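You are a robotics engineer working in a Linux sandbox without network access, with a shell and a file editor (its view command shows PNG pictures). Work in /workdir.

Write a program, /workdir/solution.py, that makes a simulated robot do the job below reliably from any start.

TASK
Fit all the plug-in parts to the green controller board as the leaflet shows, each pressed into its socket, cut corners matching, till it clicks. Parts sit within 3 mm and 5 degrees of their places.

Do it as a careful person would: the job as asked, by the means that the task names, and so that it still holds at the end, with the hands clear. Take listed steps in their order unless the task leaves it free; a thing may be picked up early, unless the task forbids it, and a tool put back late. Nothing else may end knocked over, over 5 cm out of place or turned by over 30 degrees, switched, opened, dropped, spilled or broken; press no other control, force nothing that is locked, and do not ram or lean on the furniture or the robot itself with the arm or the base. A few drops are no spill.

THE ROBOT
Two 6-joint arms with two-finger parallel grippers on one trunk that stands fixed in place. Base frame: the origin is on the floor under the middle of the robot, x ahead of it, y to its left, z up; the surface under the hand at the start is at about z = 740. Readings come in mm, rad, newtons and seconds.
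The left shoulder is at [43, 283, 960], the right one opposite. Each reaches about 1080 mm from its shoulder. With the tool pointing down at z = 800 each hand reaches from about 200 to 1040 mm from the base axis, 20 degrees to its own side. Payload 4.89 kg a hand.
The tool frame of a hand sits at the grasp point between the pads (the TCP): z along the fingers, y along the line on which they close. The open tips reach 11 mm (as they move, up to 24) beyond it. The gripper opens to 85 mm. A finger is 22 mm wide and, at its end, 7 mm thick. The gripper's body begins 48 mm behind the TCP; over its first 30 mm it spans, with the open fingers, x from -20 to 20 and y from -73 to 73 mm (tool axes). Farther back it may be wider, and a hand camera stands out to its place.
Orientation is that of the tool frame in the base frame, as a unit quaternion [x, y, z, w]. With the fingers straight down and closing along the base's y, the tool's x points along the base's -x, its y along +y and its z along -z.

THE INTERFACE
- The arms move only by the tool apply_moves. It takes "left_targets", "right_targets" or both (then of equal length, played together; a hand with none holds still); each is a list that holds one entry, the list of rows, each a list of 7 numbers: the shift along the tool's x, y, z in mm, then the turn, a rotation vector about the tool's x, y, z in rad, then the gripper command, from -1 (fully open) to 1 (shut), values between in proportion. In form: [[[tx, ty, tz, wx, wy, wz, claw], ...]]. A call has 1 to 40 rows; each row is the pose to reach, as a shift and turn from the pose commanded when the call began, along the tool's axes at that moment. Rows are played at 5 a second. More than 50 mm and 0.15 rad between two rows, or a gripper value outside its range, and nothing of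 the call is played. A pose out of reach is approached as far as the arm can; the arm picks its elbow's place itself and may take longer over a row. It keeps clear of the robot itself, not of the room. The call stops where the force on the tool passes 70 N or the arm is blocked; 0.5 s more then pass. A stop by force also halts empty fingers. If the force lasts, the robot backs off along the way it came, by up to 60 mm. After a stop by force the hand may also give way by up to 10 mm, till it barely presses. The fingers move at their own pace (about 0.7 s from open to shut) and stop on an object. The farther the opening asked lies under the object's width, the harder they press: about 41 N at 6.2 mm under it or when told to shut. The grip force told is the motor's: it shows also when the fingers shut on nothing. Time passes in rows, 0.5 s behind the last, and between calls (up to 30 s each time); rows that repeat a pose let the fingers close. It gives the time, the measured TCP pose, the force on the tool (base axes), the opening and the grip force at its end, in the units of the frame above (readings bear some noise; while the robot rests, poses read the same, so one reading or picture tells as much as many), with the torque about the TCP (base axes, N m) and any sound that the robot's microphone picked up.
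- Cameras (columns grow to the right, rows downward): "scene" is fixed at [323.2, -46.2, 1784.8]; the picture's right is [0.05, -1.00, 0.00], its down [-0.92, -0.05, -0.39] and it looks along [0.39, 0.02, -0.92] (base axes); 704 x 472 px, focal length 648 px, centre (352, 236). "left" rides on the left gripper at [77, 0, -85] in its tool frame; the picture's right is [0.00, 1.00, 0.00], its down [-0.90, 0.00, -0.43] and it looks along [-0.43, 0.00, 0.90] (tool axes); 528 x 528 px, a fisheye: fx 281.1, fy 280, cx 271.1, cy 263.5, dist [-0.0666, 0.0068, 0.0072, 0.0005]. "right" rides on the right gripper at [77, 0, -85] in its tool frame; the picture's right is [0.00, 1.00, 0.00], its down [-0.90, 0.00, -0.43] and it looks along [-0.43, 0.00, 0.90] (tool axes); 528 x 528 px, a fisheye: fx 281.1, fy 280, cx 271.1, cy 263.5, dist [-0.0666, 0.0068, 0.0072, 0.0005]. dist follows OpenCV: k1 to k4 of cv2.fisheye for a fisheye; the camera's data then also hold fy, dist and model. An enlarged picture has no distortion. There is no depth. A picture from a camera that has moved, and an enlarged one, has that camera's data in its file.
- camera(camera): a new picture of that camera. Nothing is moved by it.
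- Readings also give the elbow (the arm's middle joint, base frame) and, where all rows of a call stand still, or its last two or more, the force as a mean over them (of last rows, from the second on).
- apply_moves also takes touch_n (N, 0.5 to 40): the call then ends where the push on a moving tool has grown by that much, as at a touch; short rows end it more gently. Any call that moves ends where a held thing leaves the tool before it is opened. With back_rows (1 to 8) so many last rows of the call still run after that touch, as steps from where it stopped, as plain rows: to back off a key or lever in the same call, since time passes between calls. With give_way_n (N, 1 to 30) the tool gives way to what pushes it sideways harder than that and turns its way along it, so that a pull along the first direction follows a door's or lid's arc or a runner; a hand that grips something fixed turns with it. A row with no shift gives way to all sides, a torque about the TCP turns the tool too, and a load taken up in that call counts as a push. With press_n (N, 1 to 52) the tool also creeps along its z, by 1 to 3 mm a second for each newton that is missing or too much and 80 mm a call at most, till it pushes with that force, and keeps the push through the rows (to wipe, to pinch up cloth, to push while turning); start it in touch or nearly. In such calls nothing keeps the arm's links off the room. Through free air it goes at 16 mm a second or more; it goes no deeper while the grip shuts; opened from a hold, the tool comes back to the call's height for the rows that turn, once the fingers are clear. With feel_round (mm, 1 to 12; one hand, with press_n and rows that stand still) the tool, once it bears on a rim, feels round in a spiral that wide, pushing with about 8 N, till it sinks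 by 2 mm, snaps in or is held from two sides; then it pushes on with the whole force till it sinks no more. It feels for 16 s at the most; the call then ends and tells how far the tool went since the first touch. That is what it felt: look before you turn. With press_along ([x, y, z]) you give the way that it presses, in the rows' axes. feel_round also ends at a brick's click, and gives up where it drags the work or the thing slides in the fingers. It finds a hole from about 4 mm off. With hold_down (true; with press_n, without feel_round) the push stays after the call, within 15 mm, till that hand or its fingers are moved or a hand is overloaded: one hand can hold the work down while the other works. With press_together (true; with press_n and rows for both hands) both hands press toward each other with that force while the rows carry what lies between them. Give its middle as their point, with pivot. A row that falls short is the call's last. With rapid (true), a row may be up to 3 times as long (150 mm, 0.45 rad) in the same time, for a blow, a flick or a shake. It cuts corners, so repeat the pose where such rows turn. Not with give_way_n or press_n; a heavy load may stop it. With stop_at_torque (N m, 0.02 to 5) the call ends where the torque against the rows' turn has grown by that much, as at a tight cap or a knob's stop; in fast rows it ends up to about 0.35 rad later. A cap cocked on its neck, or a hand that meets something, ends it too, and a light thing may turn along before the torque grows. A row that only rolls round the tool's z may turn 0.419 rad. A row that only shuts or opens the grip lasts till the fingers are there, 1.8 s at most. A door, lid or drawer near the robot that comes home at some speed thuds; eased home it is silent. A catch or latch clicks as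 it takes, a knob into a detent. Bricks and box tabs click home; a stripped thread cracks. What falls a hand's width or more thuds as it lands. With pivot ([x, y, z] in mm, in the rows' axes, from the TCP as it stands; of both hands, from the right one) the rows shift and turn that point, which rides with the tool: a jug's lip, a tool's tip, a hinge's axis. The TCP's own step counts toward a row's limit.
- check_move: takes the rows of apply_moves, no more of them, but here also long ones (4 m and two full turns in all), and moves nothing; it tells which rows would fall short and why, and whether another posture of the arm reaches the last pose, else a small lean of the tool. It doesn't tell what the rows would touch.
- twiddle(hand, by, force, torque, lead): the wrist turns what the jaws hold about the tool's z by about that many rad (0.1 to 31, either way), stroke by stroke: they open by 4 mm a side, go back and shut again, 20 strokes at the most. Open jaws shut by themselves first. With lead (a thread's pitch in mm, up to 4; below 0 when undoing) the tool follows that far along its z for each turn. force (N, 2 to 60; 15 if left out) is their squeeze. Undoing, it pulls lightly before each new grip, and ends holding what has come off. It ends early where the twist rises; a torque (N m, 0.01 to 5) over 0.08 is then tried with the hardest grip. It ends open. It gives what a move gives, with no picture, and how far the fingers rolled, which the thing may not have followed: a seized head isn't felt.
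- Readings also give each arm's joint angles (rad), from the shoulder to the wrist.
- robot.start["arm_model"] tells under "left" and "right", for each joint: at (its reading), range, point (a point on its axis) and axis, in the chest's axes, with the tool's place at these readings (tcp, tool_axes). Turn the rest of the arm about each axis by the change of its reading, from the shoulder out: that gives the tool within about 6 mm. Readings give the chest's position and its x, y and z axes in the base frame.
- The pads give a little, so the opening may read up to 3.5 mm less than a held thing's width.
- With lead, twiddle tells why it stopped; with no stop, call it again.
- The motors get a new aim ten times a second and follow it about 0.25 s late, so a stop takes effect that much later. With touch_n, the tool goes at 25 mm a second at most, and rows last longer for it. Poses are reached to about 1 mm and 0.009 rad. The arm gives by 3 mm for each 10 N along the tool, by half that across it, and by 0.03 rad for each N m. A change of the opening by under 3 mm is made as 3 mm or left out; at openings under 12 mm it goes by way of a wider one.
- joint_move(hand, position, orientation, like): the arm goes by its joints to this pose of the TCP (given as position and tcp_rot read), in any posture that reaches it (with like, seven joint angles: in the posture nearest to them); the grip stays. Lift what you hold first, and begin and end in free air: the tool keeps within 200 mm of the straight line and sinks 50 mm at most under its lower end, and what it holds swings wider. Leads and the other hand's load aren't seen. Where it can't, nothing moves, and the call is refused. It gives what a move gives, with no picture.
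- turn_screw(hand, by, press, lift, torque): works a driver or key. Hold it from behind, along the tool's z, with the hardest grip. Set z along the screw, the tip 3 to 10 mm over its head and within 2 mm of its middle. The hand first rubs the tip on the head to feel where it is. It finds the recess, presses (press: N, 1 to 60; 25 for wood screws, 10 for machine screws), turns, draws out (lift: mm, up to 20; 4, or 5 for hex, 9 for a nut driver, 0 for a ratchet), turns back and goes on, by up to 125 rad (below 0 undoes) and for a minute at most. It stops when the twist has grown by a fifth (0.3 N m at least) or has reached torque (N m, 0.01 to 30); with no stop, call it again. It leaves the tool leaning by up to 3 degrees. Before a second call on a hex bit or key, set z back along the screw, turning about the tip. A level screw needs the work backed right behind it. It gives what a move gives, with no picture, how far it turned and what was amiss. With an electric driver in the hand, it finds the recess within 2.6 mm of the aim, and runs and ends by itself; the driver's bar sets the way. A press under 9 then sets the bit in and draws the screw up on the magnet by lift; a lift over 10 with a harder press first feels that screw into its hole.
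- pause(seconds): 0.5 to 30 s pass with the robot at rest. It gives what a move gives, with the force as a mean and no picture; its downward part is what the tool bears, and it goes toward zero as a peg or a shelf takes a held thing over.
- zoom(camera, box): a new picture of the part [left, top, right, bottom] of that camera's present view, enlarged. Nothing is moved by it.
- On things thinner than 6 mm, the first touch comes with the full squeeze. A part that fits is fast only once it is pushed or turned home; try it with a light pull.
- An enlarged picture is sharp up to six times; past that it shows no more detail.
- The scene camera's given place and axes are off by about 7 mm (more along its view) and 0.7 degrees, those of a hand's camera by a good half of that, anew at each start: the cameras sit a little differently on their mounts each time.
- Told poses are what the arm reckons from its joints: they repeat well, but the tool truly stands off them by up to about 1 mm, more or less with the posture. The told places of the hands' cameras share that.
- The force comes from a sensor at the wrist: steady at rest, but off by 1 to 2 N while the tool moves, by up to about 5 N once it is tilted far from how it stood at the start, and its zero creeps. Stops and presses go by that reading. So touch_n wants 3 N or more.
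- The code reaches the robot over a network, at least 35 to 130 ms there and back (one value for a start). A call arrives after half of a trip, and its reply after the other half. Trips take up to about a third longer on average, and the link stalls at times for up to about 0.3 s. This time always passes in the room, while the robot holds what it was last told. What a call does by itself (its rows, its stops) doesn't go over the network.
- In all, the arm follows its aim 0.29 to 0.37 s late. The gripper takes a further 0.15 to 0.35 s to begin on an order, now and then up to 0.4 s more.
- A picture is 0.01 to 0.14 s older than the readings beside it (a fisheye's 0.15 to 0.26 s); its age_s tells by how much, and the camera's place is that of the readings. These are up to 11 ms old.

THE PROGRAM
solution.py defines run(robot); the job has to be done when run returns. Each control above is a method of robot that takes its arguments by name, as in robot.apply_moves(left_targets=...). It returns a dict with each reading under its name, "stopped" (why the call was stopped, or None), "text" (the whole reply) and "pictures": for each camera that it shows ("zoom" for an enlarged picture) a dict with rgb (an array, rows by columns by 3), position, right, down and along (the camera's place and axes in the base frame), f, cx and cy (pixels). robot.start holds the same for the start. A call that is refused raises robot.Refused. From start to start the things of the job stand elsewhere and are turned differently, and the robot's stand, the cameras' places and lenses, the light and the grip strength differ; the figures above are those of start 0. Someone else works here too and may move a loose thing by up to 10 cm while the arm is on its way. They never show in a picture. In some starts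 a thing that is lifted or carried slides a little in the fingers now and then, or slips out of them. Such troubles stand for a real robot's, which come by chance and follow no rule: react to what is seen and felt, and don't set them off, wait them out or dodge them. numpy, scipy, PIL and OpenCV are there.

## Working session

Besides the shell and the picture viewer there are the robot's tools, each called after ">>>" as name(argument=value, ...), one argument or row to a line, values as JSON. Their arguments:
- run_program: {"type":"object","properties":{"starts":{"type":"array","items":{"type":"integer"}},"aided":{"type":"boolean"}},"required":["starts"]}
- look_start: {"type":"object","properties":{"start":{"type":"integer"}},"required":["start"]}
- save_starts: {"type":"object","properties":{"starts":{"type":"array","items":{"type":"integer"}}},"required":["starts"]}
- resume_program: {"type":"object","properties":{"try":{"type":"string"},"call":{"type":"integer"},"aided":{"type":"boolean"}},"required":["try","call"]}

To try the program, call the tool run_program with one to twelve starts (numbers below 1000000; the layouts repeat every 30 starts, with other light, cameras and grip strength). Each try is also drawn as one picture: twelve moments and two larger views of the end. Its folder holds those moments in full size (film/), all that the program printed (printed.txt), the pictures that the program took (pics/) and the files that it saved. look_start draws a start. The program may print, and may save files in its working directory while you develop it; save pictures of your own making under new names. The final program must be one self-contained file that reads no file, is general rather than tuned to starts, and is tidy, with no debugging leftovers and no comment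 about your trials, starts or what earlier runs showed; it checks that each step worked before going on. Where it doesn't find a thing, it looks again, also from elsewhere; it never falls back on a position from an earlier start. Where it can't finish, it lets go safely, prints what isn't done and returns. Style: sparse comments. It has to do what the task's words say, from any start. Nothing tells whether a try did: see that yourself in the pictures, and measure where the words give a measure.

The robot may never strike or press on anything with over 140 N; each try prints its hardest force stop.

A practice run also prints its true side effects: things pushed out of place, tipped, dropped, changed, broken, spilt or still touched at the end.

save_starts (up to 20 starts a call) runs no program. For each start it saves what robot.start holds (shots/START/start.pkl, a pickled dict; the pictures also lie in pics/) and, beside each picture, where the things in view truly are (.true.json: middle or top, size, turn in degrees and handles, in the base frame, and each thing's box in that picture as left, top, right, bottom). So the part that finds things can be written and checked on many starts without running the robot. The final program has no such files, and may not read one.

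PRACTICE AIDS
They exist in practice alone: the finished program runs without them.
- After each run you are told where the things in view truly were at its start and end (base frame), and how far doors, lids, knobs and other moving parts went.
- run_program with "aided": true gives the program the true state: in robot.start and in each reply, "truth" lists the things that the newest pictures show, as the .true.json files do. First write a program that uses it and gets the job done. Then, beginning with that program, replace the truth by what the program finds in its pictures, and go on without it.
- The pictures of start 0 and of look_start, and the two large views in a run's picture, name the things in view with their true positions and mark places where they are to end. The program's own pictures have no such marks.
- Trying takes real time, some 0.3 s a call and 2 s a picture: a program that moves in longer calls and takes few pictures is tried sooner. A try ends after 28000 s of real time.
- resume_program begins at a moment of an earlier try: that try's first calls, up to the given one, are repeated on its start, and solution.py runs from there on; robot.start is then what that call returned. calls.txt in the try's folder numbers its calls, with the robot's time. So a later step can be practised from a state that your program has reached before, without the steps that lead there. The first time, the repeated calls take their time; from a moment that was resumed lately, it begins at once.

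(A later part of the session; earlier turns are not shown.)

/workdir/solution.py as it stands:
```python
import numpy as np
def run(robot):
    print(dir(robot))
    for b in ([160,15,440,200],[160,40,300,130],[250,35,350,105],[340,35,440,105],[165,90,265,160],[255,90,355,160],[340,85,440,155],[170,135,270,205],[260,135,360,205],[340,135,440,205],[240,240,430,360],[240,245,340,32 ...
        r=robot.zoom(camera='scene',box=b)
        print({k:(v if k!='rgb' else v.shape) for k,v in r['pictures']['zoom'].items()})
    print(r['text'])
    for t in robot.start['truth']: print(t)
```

View /workdir/pics/m1.png

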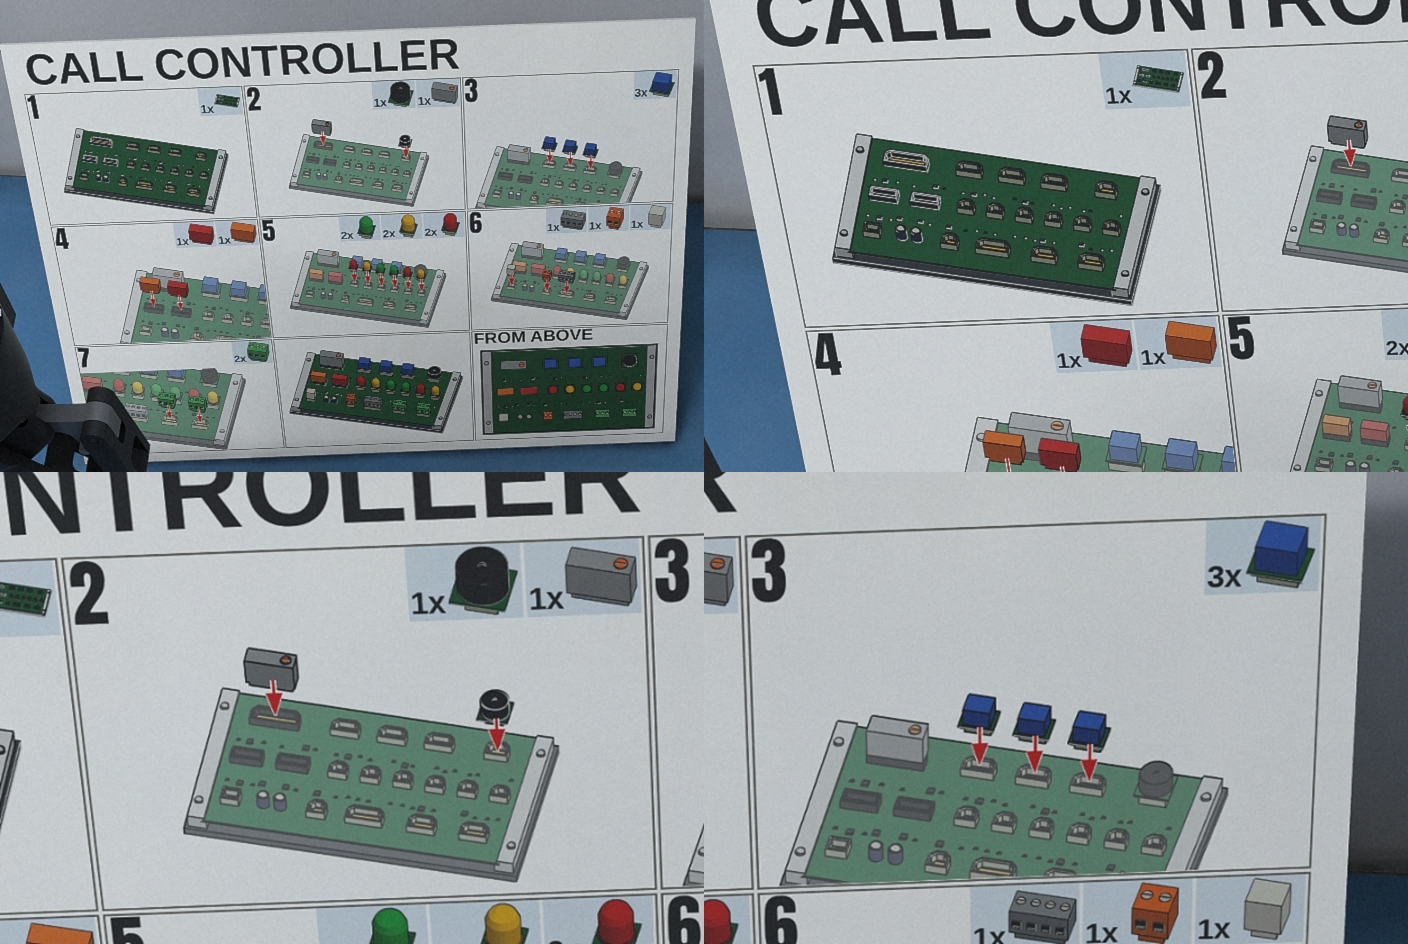

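View /workdir/pics/m2.png

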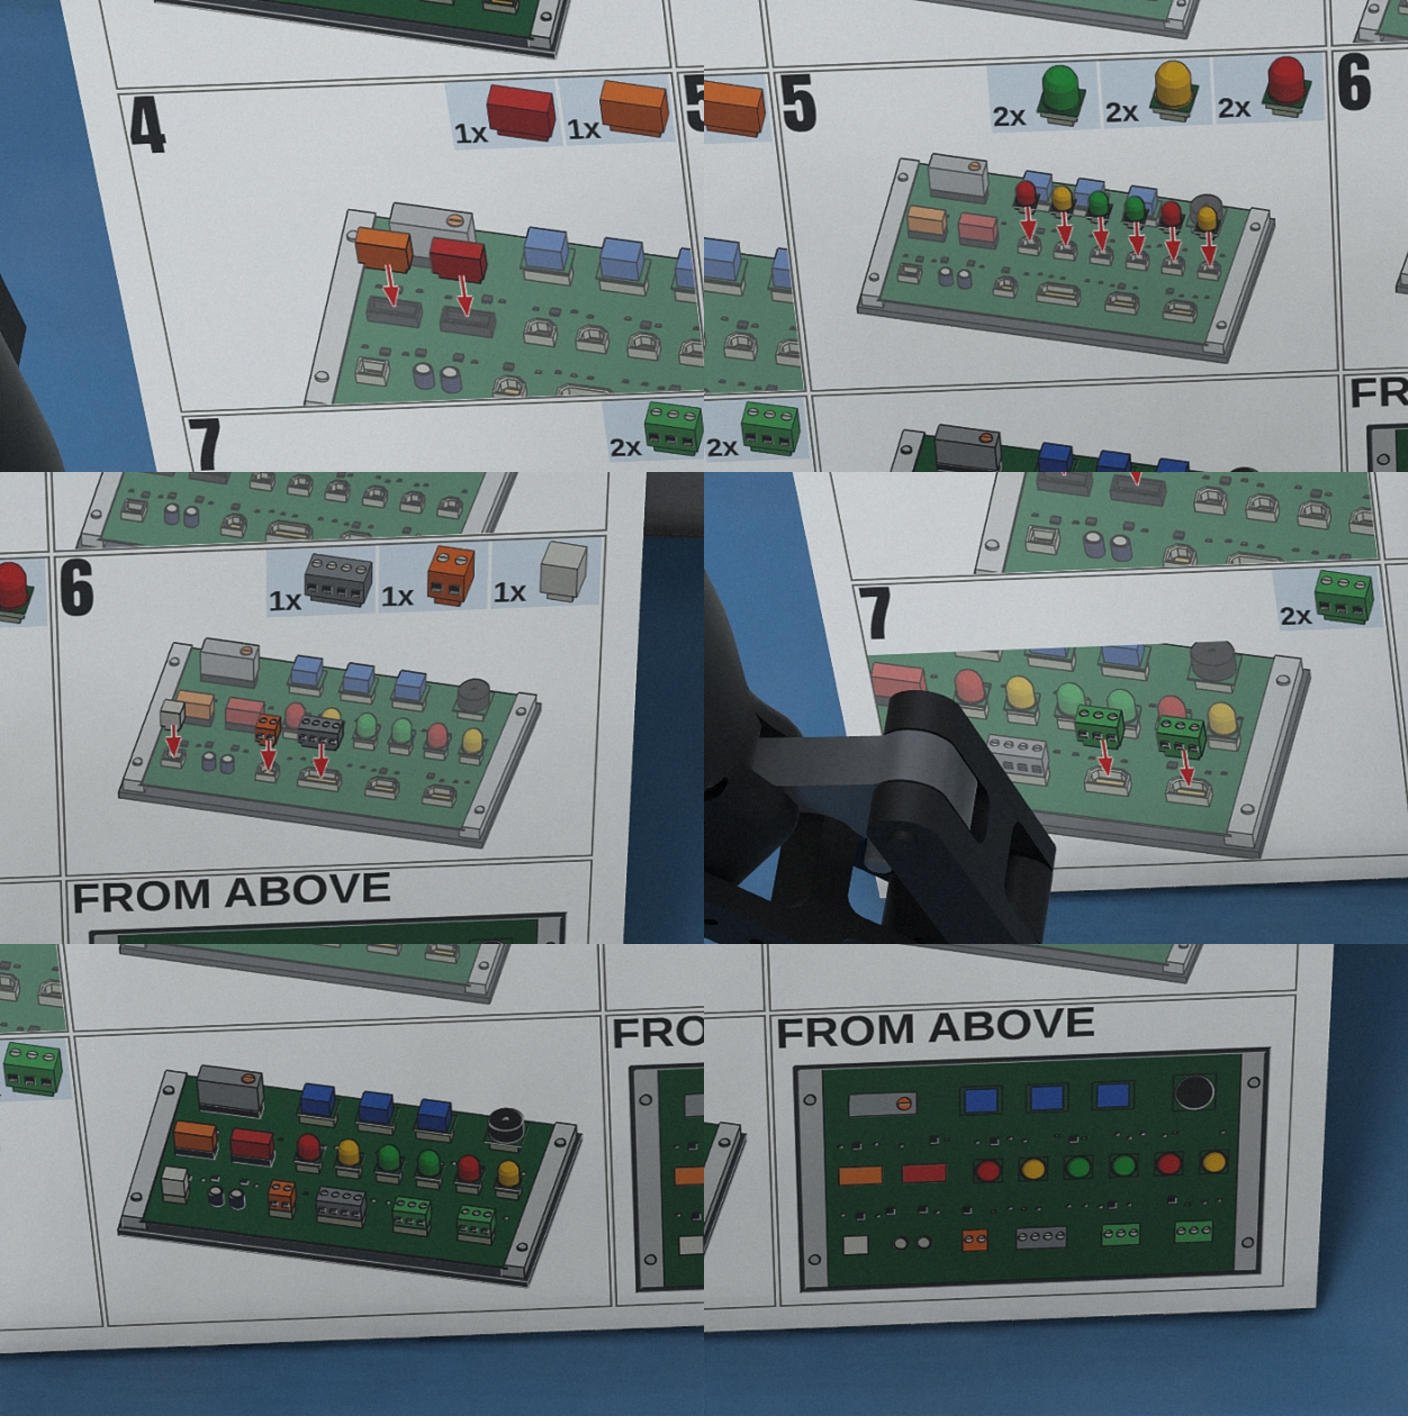

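View /workdir/pics/m3.png

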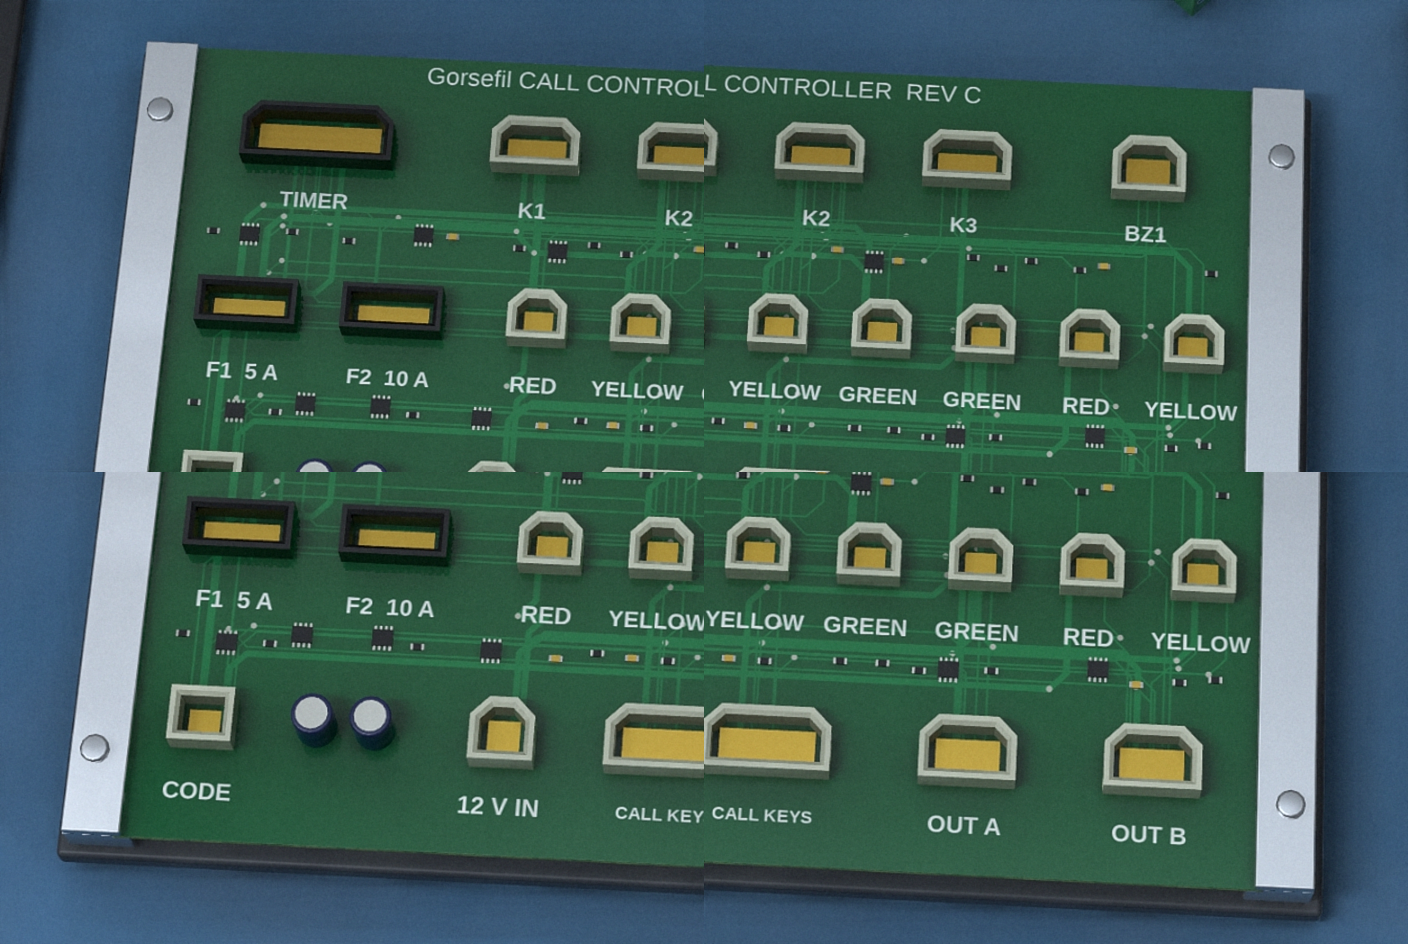

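```bash
mkdir -p /workdir/dev; cd /workdir; cat > dev/base0.py <<'E'
import time, pickle
import numpy as np, cv2
from scipy.spatial.transform import Rotation as Rot
DOWN=np.diag([-1.,1,-1])
def Rz(a): return Rot.from_rotvec([0,0,a]).as_matrix()
def Ry(a): return Rot.from_rotvec([0,a,0]).as_matrix()
def Rx(a): return Rot.from_rotvec([a,0,0]).as_matrix()
class Arm:
    def __init__(s,robot,side):
        s.r=robot;s.side=side;s.upd(robot.start);s.g=-1
    def upd(s,r):
        s.last=r
        s.p=np.array(r[s.side+'_position']);s.R=Rot.from_quat(r[s.side+'_tcp_rot']).as_matrix()
    def go(s,p,R=None,g=None,step=40,**kw):
        if R is None:R=s.R
        if g is not None:s.g=g
        d=s.R.T@(np.array(p)-s.p);w=Rot.from_matrix(s.R.T@R).as_rotvec()
        n=int(max(1,np.ceil(np.linalg.norm(d)/step),np.ceil(np.linalg.norm(w)/.14)))
        rows=[[*(d*k/n),*(w*k/n),s.g] for k in range(1,n+1)]
        rows.append(rows[-1])
        r=s.r.apply_moves(**{s.side+'_targets':[[[float(x) for x in q] for q in rows]]},**kw)
        s.upd(r);return r
def fish(pic,P):
    d=np.array(P)-pic['position'];x,y,z=d@pic['right'],d@pic['down'],d@pic['along']
    r=np.hypot(x,y);t=np.arctan2(r,z);k=pic['dist'];td=t*(1+k[0]*t**2+k[1]*t**4+k[2]*t**6+k[3]*t**8)
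    return np.array([pic['cx']+pic['f']*td*x/r,pic['cy']+pic['fy']*td*y/r])
E
cat dev/base0.py > solution.py; cat >> solution.py <<'E'
def run(robot):
    L=Arm(robot,'left');R=Arm(robot,'right')
    t=time.time()
    r=L.go([600,209,1000]);print(time.time()-t,r['text'],r['pictures'].keys(),type(r['pictures']),r.keys())
    for name,A,P in [('relay',L,[485,153,749]),('oterm',L,[532,323,747]),('lamp',L,[632,385,748]),('lamp',L,[664,266,755]),('buzz',L,[800,190,753]),('fuse',R,[503,-91,746]),('gterm',R,[499,-225,747]),('lamp',R,[575,-199,748]),('code',R,[682,-266,753]),('timer',R,[713,-333,752]),('relay',R,[724,-433,749])]:
        P=np.array(P,float)
        t=time.time()
        if name=='fuse': L.go([550,350,1000])
        r=A.go(P+[-10,0,70],DOWN)
        t1=time.time()
        r=robot.camera(camera=A.side)
        t2=time.time()
        pic=r['pictures'][A.side]
        u=fish(pic,P);h=50
        r=robot.zoom(camera=A.side,box=[int(u[0]-h),int(u[1]-h),int(u[0]+h),int(u[1]+h)])
        print(name,t1-t,t2-t1,time.time()-t2,u,A.p,{k:(v if k!='rgb' else v.shape) for k,v in r['pictures']['zoom'].items()})
    print(r['text'])
E
```

```text
(no output)
```

>>> run_program(
  starts=[0],
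)

```text
start 0: the program ran to its end; ended at 26 s after 35 calls; force stops 0; side effects: none; picture: runs/004_start0/film.png
truly, at the start (base frame, mm): grey timer module middle [713.0, -333.0, 752.0], turned 10.0 degrees; blue relay board middle [724.0, -433.0, 749.0], turned 115.0 degrees; blue relay board middle [485.0, 153.0, 749.0], turned -9.0 degrees; blue relay board middle [802.0, 235.0, 749.0], turned -24.0 degrees; black buzzer board middle [800.0, 190.0, 753.0], turned -1.0 degrees; orange fuse carrier middle [793.0, 129.0, 746.0], turned -155.0 degrees; red fuse carrier middle [503.0, -91.0, 746.0], turned -6.0 degrees; red lamp board middle [632.0, 385.0, 748.0], turned 22.0 degrees; yellow lamp board middle [929.0, -189.0, 748.0], turned 28.0 degrees; green lamp board middle [828.0, 417.0, 748.0], turned 129.0 degrees; green lamp board middle [803.0, 50.0, 748.0], turned 10.0 degrees; red lamp board middle [575.0, -199.0, 748.0], turned 86.0 degrees; yellow lamp board middle [664.0, 266.0, 755.0], turned 155.0 degrees; white coding block middle [682.0, -266.0, 753.0], turned -79.0 degrees; orange terminal block middle [532.0, 323.0, 747.0], turned -109.0 degrees; grey terminal block middle [499.0, -225.0, 747.0], turned -69.0 degrees
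truly, at the end (base frame, mm): grey timer module middle [713.0, -333.0, 752.0], turned 10.0 degrees; blue relay board middle [724.0, -433.0, 749.0], turned 115.0 degrees; blue relay board middle [485.0, 153.0, 749.0], turned -9.0 degrees; blue relay board middle [802.0, 235.0, 749.0], turned -24.0 degrees; black buzzer board middle [800.0, 190.0, 753.0], turned -1.0 degrees; orange fuse carrier middle [793.0, 129.0, 746.0], turned -155.0 degrees; red fuse carrier middle [503.0, -91.0, 746.0], turned -6.0 degrees; red lamp board middle [632.0, 385.0, 748.0], turned 22.0 degrees; yellow lamp board middle [929.0, -189.0, 748.0], turned 28.0 degrees; green lamp board middle [828.0, 417.0, 748.0], turned 129.0 degrees; green lamp board middle [803.0, 50.0, 748.0], turned 10.0 degrees; red lamp board middle [575.0, -199.0, 748.0], turned 86.0 degrees; yellow lamp board middle [664.0, 266.0, 755.0], turned 155.0 degrees; white coding block middle [682.0, -266.0, 753.0], turned -79.0 degrees; orange terminal block middle [532.0, 323.0, 747.0], turned -109.0 degrees; grey terminal block middle [499.0, -225.0, 747.0], turned -69.0 degrees
[ 9.011e-01, -4.000e-04,  4.336e-01]), 'along': array([ 0.4336,  0.0036, -0.9011]), 'f': 1429.2, 'cx': 264.5, 'cy': 169.8, 'age_s': 0.162, 'rgb': (528, 528, 3)}
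fuse 3.1777710914611816 0.7357556819915771 0.5772333145141602 [271.42056494 283.76316953] [491.9 -91.8 815.3] {'position': array([415. , -91.4, 900.2]), 'right': array([-1.2e-03,  1.0e+00, -2.0e-04]), 'down': array([0.902 , 0.0011, 0.4319]), 'along': array([ 4.319e-01,  4.000e-04, -9.020e-01]), 'f': 1427.3, 'cx': 264.2, 'cy': 159.1, 'age_s': 0.212, 'rgb': (528, 528, 3)}
gterm 0.9866390228271484 0.6000595092773438 0.4247262477874756 [270.61358677 281.0813701 ] [ 489.6 -225.1  817.4] {'position': array([ 412.4, -224.7,  902. ]), 'right': array([-7.e-04,  1.e+00,  1.e-04]), 'down': array([9.019e-01, 5.000e-04, 4.319e-01]), 'along': array([ 4.319e-01,  4.000e-04, -9.019e-01]), 'f': 1431.1, 'cx': 269.7, 'cy': 169.3, 'age_s': 0.221, 'rgb': (528, 528, 3)}
lamp 0.7600281238555908 0.571958065032959 0.43375515937805176 [269.61479072 282.67896695] [ 565.2 -198.5  817.5] {'position': array([ 487.9, -198.1,  902.1]), 'right': array([-1.1e-03,  1.0e+00, -2.0e-04]), 'down': array([0.9022, 0.001 , 0.4313]), 'along': array([ 4.313e-01,  3.000e-04, -9.022e-01]), 'f': 1429.2, 'cx': 275.0, 'cy': 163.8, 'age_s': 0.218, 'rgb': (528, 528, 3)}
code 0.9544453620910645 0.6397190093994141 0.46175527572631836 [270.33005599 282.27755088] [ 671.8 -265.9  823.4] {'position': array([ 594.7, -265.6,  908. ]), 'right': array([-9.e-04,  1.e+00, -1.e-04]), 'down': array([9.023e-01, 9.000e-04, 4.311e-01]), 'along': array([ 4.311e-01,  3.000e-04, -9.023e-01]), 'f': 1429.2, 'cx': 270.0, 'cy': 163.8, 'age_s': 0.204, 'rgb': (528, 528, 3)}
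timer 0.7576897144317627 0.5434141159057617 0.4345889091491699 [270.4890355  282.44479496] [ 703.5 -333.1  821.8] {'position': array([ 625.9, -332.6,  906.4]), 'right': array([-8.e-04,  1.e+00, -0.e+00]), 'down': array([9.021e-01, 7.000e-04, 4.314e-01]), 'along': array([ 4.314e-01,  3.000e-04, -9.021e-01]), 'f': 1429.2, 'cx': 270.0, 'cy': 163.8, 'age_s': 0.201, 'rgb': (528, 528, 3)}
relay 0.8490786552429199 0.5474660396575928 0.4267876148223877 [270.17012498 283.56464393] [ 713.6 -433.2  818.6] {'position': array([ 636.3, -432.9,  903.2]), 'right': array([-9.0e-04,  1.0e+00,  2.5e-03]), 'down': array([ 9.023e-01, -3.000e-04,  4.312e-01]), 'along': array([ 0.4312,  0.0027, -0.9023]), 'f': 1427.3, 'cx': 269.7, 'cy': 158.7, 'age_s': 0.221, 'rgb': (528, 528, 3)}
5.08 times; it has an f, cx and cy of its own
```

```bash
cd /workdir; head -c 1800 runs/004_start0/printed.txt; echo; head -5 runs/004_start0/calls.txt | cut -c1-400; ls runs/004_start0/pics | wc -l; cat > dev/mont.py <<'E'
import sys,cv2,numpy as np,glob
def mont(ims,out,cols=3,size=None):
    if size: ims=[cv2.resize(i,size,interpolation=cv2.INTER_AREA) for i in ims]
    h=max(i.shape[0] for i in ims);w=max(i.shape[1] for i in ims)
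    ims=[cv2.copyMakeBorder(i,0,h-i.shape[0],0,w-i.shape[1],0) for i in ims]
    while len(ims)%cols: ims.append(ims[0]*0)
    cv2.imwrite(out,np.vstack([np.hstack(ims[i:i+cols]) for i in range(0,len(ims),cols)]))
if __name__=='__main__':
    cols=int(sys.argv[1]);sz=int(sys.argv[2])
    fs=sum([sorted(glob.glob(a)) for a in sys.argv[3:]],[])
    ims=[cv2.imread(f) for f in fs]
    if sz: ims=[cv2.resize(i,(sz,int(sz*i.shape[0]/i.shape[1])),interpolation=cv2.INTER_AREA) for i in ims]
    for i,f in zip(ims,fs): cv2.putText(i,f.split('/')[-1][:-4],(3,14),0,.45,(0,255,255),1)
    mont(ims,'/workdir/pics/m.png',cols)
E
python3 dev/mont.py 4 400 'runs/004_start0/pics/*zoom.png'
```

```text
0.9646525382995605 time: 1.6
left_position: [599.3, 208.6, 1000.5]
left_tcp_rot: [0.0, 1.0, 0.0, 0.0]
left_wrist_force: [0.3, -0.4, -0.2]
left_moment: [0.07, 0.03, 0.01]
left_grip_width: 85.1
left_gripper_force: 0.0
left_joint angles: [0.14, 0.223, 0.0, 1.689, 1.913, 1.571, 0.141]
left_elbow: [153.2, 400.1, 1373.9]
right_position: [651.6, -346.0, 1068.4]
right_tcp_rot: [0.0, 1.0, 0.0, 0.0]
right_wrist_force: [0.0, -0.3, 0.2]
right_moment: [0.04, 0.0, 0.0]
right_grip_width: 85.1
right_gripper_force: 0.0
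right_joint angles: [-0.101, 0.223, 0.0, 1.511, 1.735, 1.571, -0.103]
right_elbow: [154.1, -423.1, 1374.1]
left joints allow a turn about the tool's z of: [3.142, -2.793]
chest position: [0.3, -0.0, 959.8]
chest axes: [[1.0, 0.0, 0.0], [0.0, 1.0, 0.0], [0.0, 0.0, 1.0]] dict_keys([]) <class 'dict'> dict_keys(['stopped', 'text', 'time', 'left_position', 'left_tcp_rot', 'left_wrist_force', 'left_moment', 'left_grip_width', 'left_gripper_force', 'left_joint angles', 'left_elbow', 'right_position', 'right_tcp_rot', 'right_wrist_force', 'right_moment', 'right_grip_width', 'right_gripper_force', 'right_joint angles', 'right_elbow', "left joints allow a turn about the tool's z of", 'chest position', 'chest axes', 'pictures'])
relay 1.2997591495513916 0.8054161071777344 0.5021286010742188 [272.68451012 281.77532662] [475.3 153.  819. ] {'position': array([398.5, 151.9, 903.2]), 'right': array([-0.0012,  1.    ,  0.    ]), 'down': array([0.9023, 0.0011, 0.4312]), 'along': array([ 4.312e-01,  5.000e-04, -9.023e-01]), 'f': 1429.2, 'cx': 258.9, 'cy': 169.4, 'age_s': 0.182, 'rgb': (528, 528, 3)}
oterm 1.1130809783935547 0.7308022975921631 0.4571216106414795 [273.57707629 282.6058275 ] [522.  322.8 816.7] {'position': array([445.3, 321.5, 900.6]), 'right': array([-9.e-04,  1.e+00, -6.e-
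1 1.6 s apply_moves
2 3.8 s apply_moves
3 3.8 s camera
4 3.9 s zoom
5 5.9 s apply_moves
50
```

View /workdir/pics/m.png

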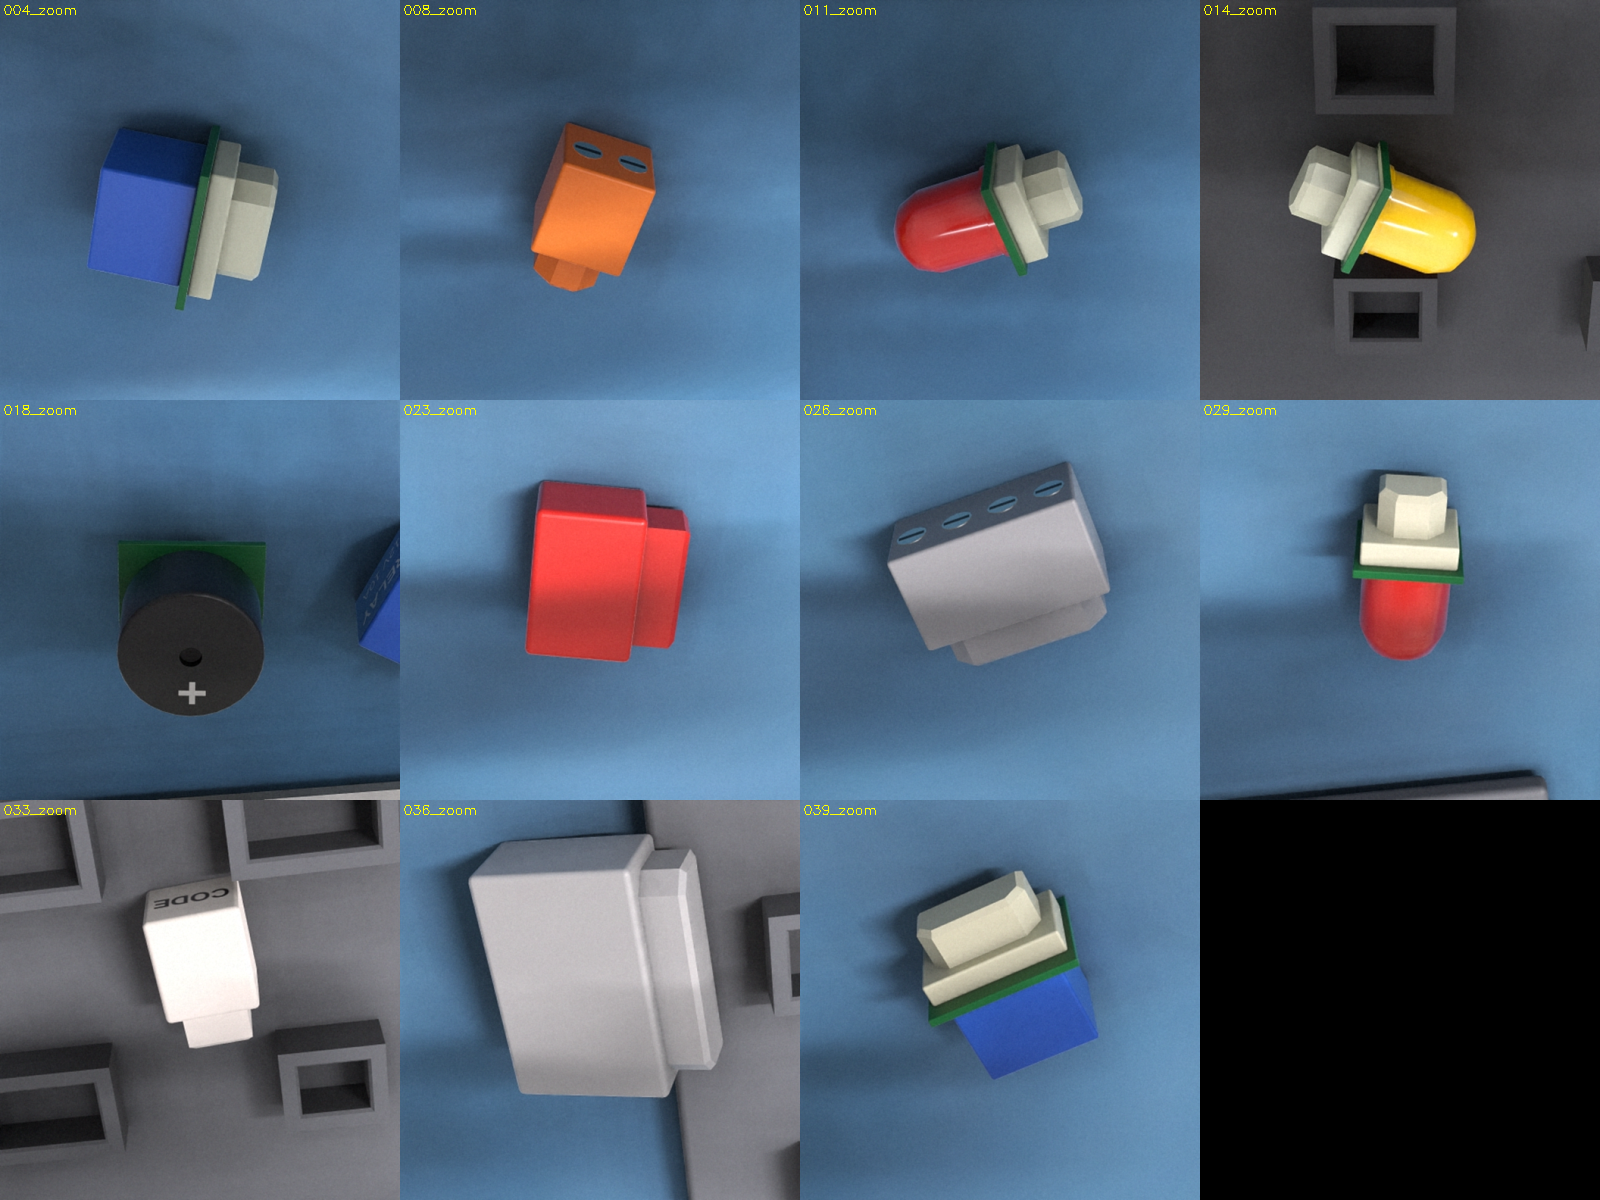

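```bash
cd /workdir; python3 -c "
import json,glob
for s in range(10):
    T={}
    for f in glob.glob(f'shots/{s}/pics/*.true.json'):
        for t in json.load(open(f))['things']: T[(t['name'],tuple(t['centre']))]=t
    print(s,len(T),'; '.join(f\"{''.join(w[0] for w in t['name'].split())} {int(t['centre'][0])},{int(t['centre'][1])},{int(t['centre'][2])} t{t['tilt']}\" for t in T.values()))
"; python3 dev/mont.py 3 528 runs/004_start0/pics/003_left.png runs/004_start0/pics/017_left.png runs/004_start0/film/*05*; ls runs/004_start0/film
```

```text
0 16 gtm 713,-333,752 t106; brb 724,-433,749 t96; brb 485,153,749 t96; brb 802,235,749 t96; bbb 800,190,753 t0; ofc 793,129,746 t90; rfc 503,-91,746 t90; rlb 632,385,748 t94; ylb 929,-189,748 t94; glb 828,417,748 t94; glb 803,50,748 t94; rlb 575,-199,748 t94; ylb 664,266,755 t94; wcb 682,-266,753 t90; otb 532,323,747 t90; gtb 499,-225,747 t90
1 16 gtm 524,-354,753 t88; brb 380,-136,749 t96; brb 640,88,756 t96; brb 447,282,749 t96; bbb 695,103,753 t0; ofc 734,297,746 t90; rfc 442,-402,746 t90; rlb 428,128,748 t94; ylb 698,-221,748 t94; glb 817,189,748 t94; glb 342,-201,748 t94; rlb 688,-459,748 t94; ylb 583,285,748 t94; wcb 530,-481,746 t90; otb 567,181,754 t90; gtb 363,-352,747 t90
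2 16 gtm 518,-311,747 t90; brb 489,-242,749 t96; brb 776,-79,749 t96; brb 801,424,749 t96; bbb 493,223,753 t0; ofc 570,293,746 t90; rfc 858,-270,746 t90; rlb 790,159,748 t94; ylb 812,-199,748 t94; glb 859,350,748 t94; glb 776,-261,748 t96; rlb 628,-159,752 t125; ylb 775,315,748 t96; wcb 543,-232,746 t90; otb 502,347,747 t90; gtb 927,-249,747 t90
3 16 gtm 796,-114,747 t90; brb 521,-74,749 t96; brb 775,17,749 t96; brb 798,-32,749 t96; bbb 652,195,760 t0; ofc 632,317,746 t90; rfc 692,-324,753 t90; rlb 847,213,748 t94; ylb 742,-453,755 t94; glb 555,211,748 t94; glb 738,-511,748 t94; rlb 486,-297,748 t94; ylb 825,296,748 t94; wcb 593,-382,746 t90; otb 701,101,754 t90; gtb 540,-235,747 t90
4 16 gtm 664,-324,754 t108; brb 418,-65,749 t96; brb 351,147,749 t96; brb 679,208,750 t62; bbb 465,264,753 t0; ofc 631,348,746 t90; rfc 370,-268,746 t90; rlb 406,284,748 t94; ylb 401,-171,748 t94; glb 776,205,748 t94; glb 416,-339,748 t94; rlb 555,-433,748 t94; ylb 432,43,748 t94; wcb 491,-252,747 t90; otb 422,103,747 t90; gtb 724,-244,747 t90
5 16 gtm 854,-265,747 t90; brb 756,-274,749 t96; brb 751,217,749 t96; brb 781,427,749 t96; bbb 518,267,753 t0; ofc 752,289,746 t90; rfc 413,-172,746 t90; rlb 399,15,748 t94; ylb 423,-318,748 t94; glb 528,382,748 t94; glb 739,73,748 t94; rlb 733,-90,748 t94; ylb 741,125,748 t94; wcb 757,-387,746 t90; otb 512,182,747 t90; gtb 586,-378,747 t90
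6 16 gtm 586,-339,750 t71; brb 646,-333,750 t99; brb 617,294,758 t102; brb 422,-8,749 t96; bbb 672,150,753 t0; ofc 545,177,751 t104; rfc 699,65,746 t90; rlb 598,246,755 t94; ylb 731,-171,748 t94; glb 536,391,748 t94; glb 693,-332,748 t94; rlb 379,-210,748 t94; ylb 653,384,748 t94; wcb 471,-339,746 t90; otb 424,153,747 t90; gtb 686,-86,747 t90
7 16 gtm 848,-206,747 t90; brb 648,-394,749 t96; brb 465,45,749 t96; brb 394,162,749 t96; bbb 578,296,760 t0; ofc 737,393,746 t90; rfc 474,-191,746 t90; rlb 518,371,748 t94; ylb 750,-224,748 t94; glb 708,285,755 t94; glb 614,-155,749 t102; rlb 548,-187,749 t73; ylb 725,198,750 t106; wcb 683,-240,762 t0; otb 508,274,747 t90; gtb 786,-283,747 t90
8 16 gtm 803,-83,747 t90; brb 708,-310,756 t96; brb 605,199,753 t100; brb 503,207,749 t96; bbb 826,130,753 t0; ofc 733,194,753 t90; rfc 787,-190,746 t90; rlb 678,322,748 t96; ylb 753,-230,748 t96; glb 793,80,748 t94; glb 583,-422,748 t94; rlb 737,-424,748 t94; ylb 785,298,748 t96; wcb 511,-152,746 t90; otb 442,91,747 t90; gtb 537,-217,747 t90
9 16 gtm 713,-273,747 t90; brb 686,-25,749 t96; brb 548,235,756 t96; brb 416,-5,749 t96; bbb 717,335,753 t0; ofc 696,107,746 t90; rfc 380,-180,746 t90; rlb 414,260,748 t94; ylb 688,-127,748 t94; glb 687,234,748 t94; glb 695,-194,748 t94; rlb 405,45,748 t94; ylb 601,378,748 t94; wcb 460,-345,746 t90; otb 437,111,747 t90; gtb 443,-163,747 t90
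00_0s.png
01_0s.png
02_6s.png
03_6s.png
04_11s.png
05_11s.png
06_17s.png
07_17s.png
08_23s.png
09_23s.png
10_26s.png
11_26s.png
```

View /workdir/runs/004_start0/film.png

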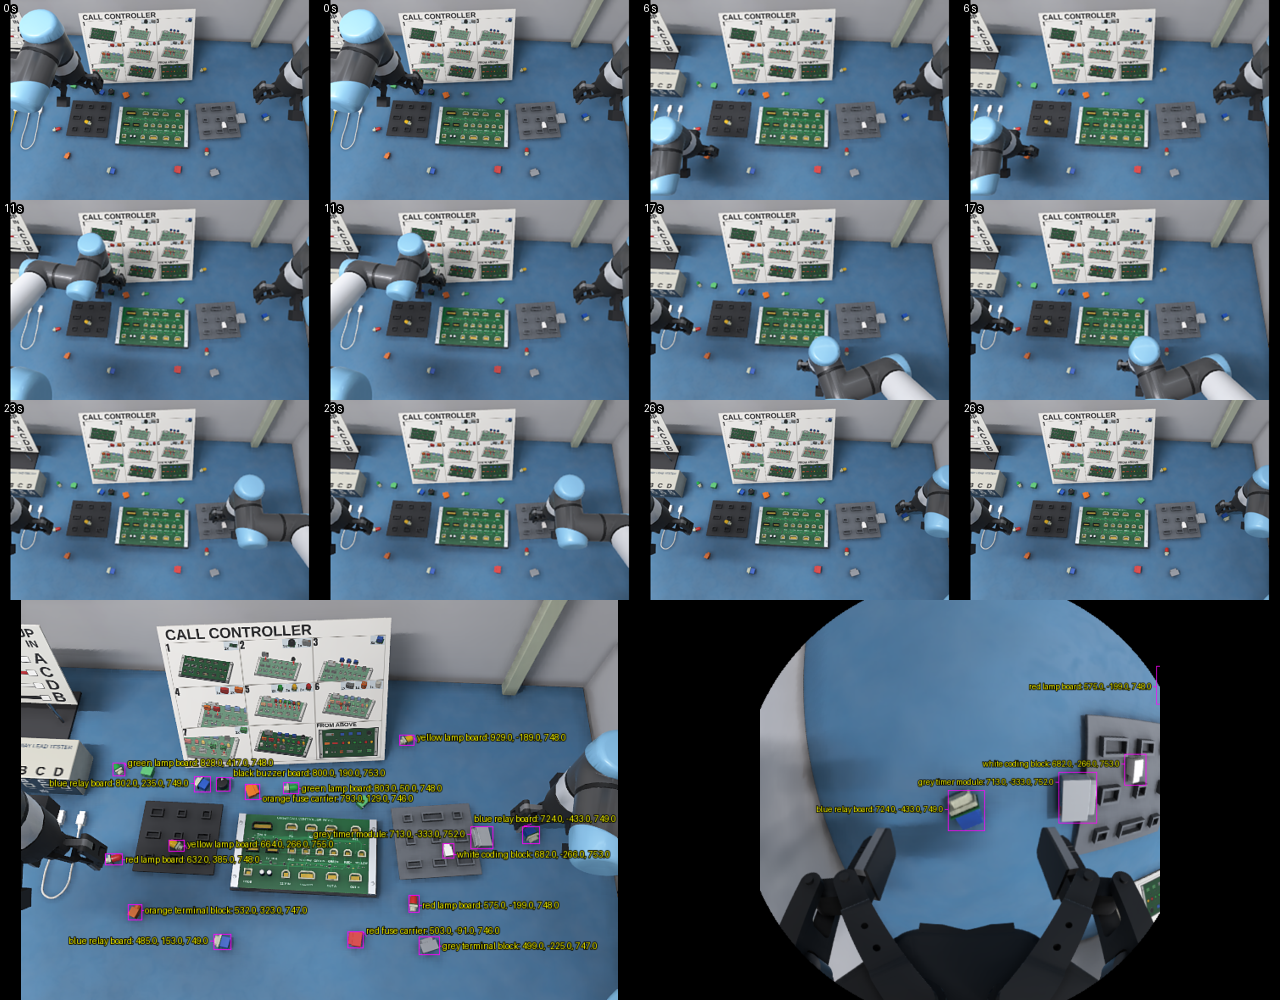

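```bash
cd /workdir; python3 -c "
import pickle,numpy as np,cv2,sys
sys.path.insert(0,'dev')
from mont import mont
ims=[]
xs=np.arange(1000,300,-1.25);ys=np.arange(560,-560,-1.25)
X,Y=np.meshgrid(xs,ys,indexing='ij');P=np.stack([X,Y,X*0+745],-1)
for s in (0,1,3,4,6,7,8,9):
    d=pickle.load(open(f'shots/{s}/start.pkl','rb'))
    p=d['pictures']['scene'];D=P-p['position'];z=D@p['along']
    u=(p['cx']+p['f']*(D@p['right'])/z).astype('f');v=(p['cy']+p['f']*(D@p['down'])/z).astype('f')
    ims.append(cv2.remap(p['rgb'][:,:,::-1].copy(),u,v,cv2.INTER_CUBIC))
mont(ims,'pics/m.png',2)
"
```

```text
(no output)
```

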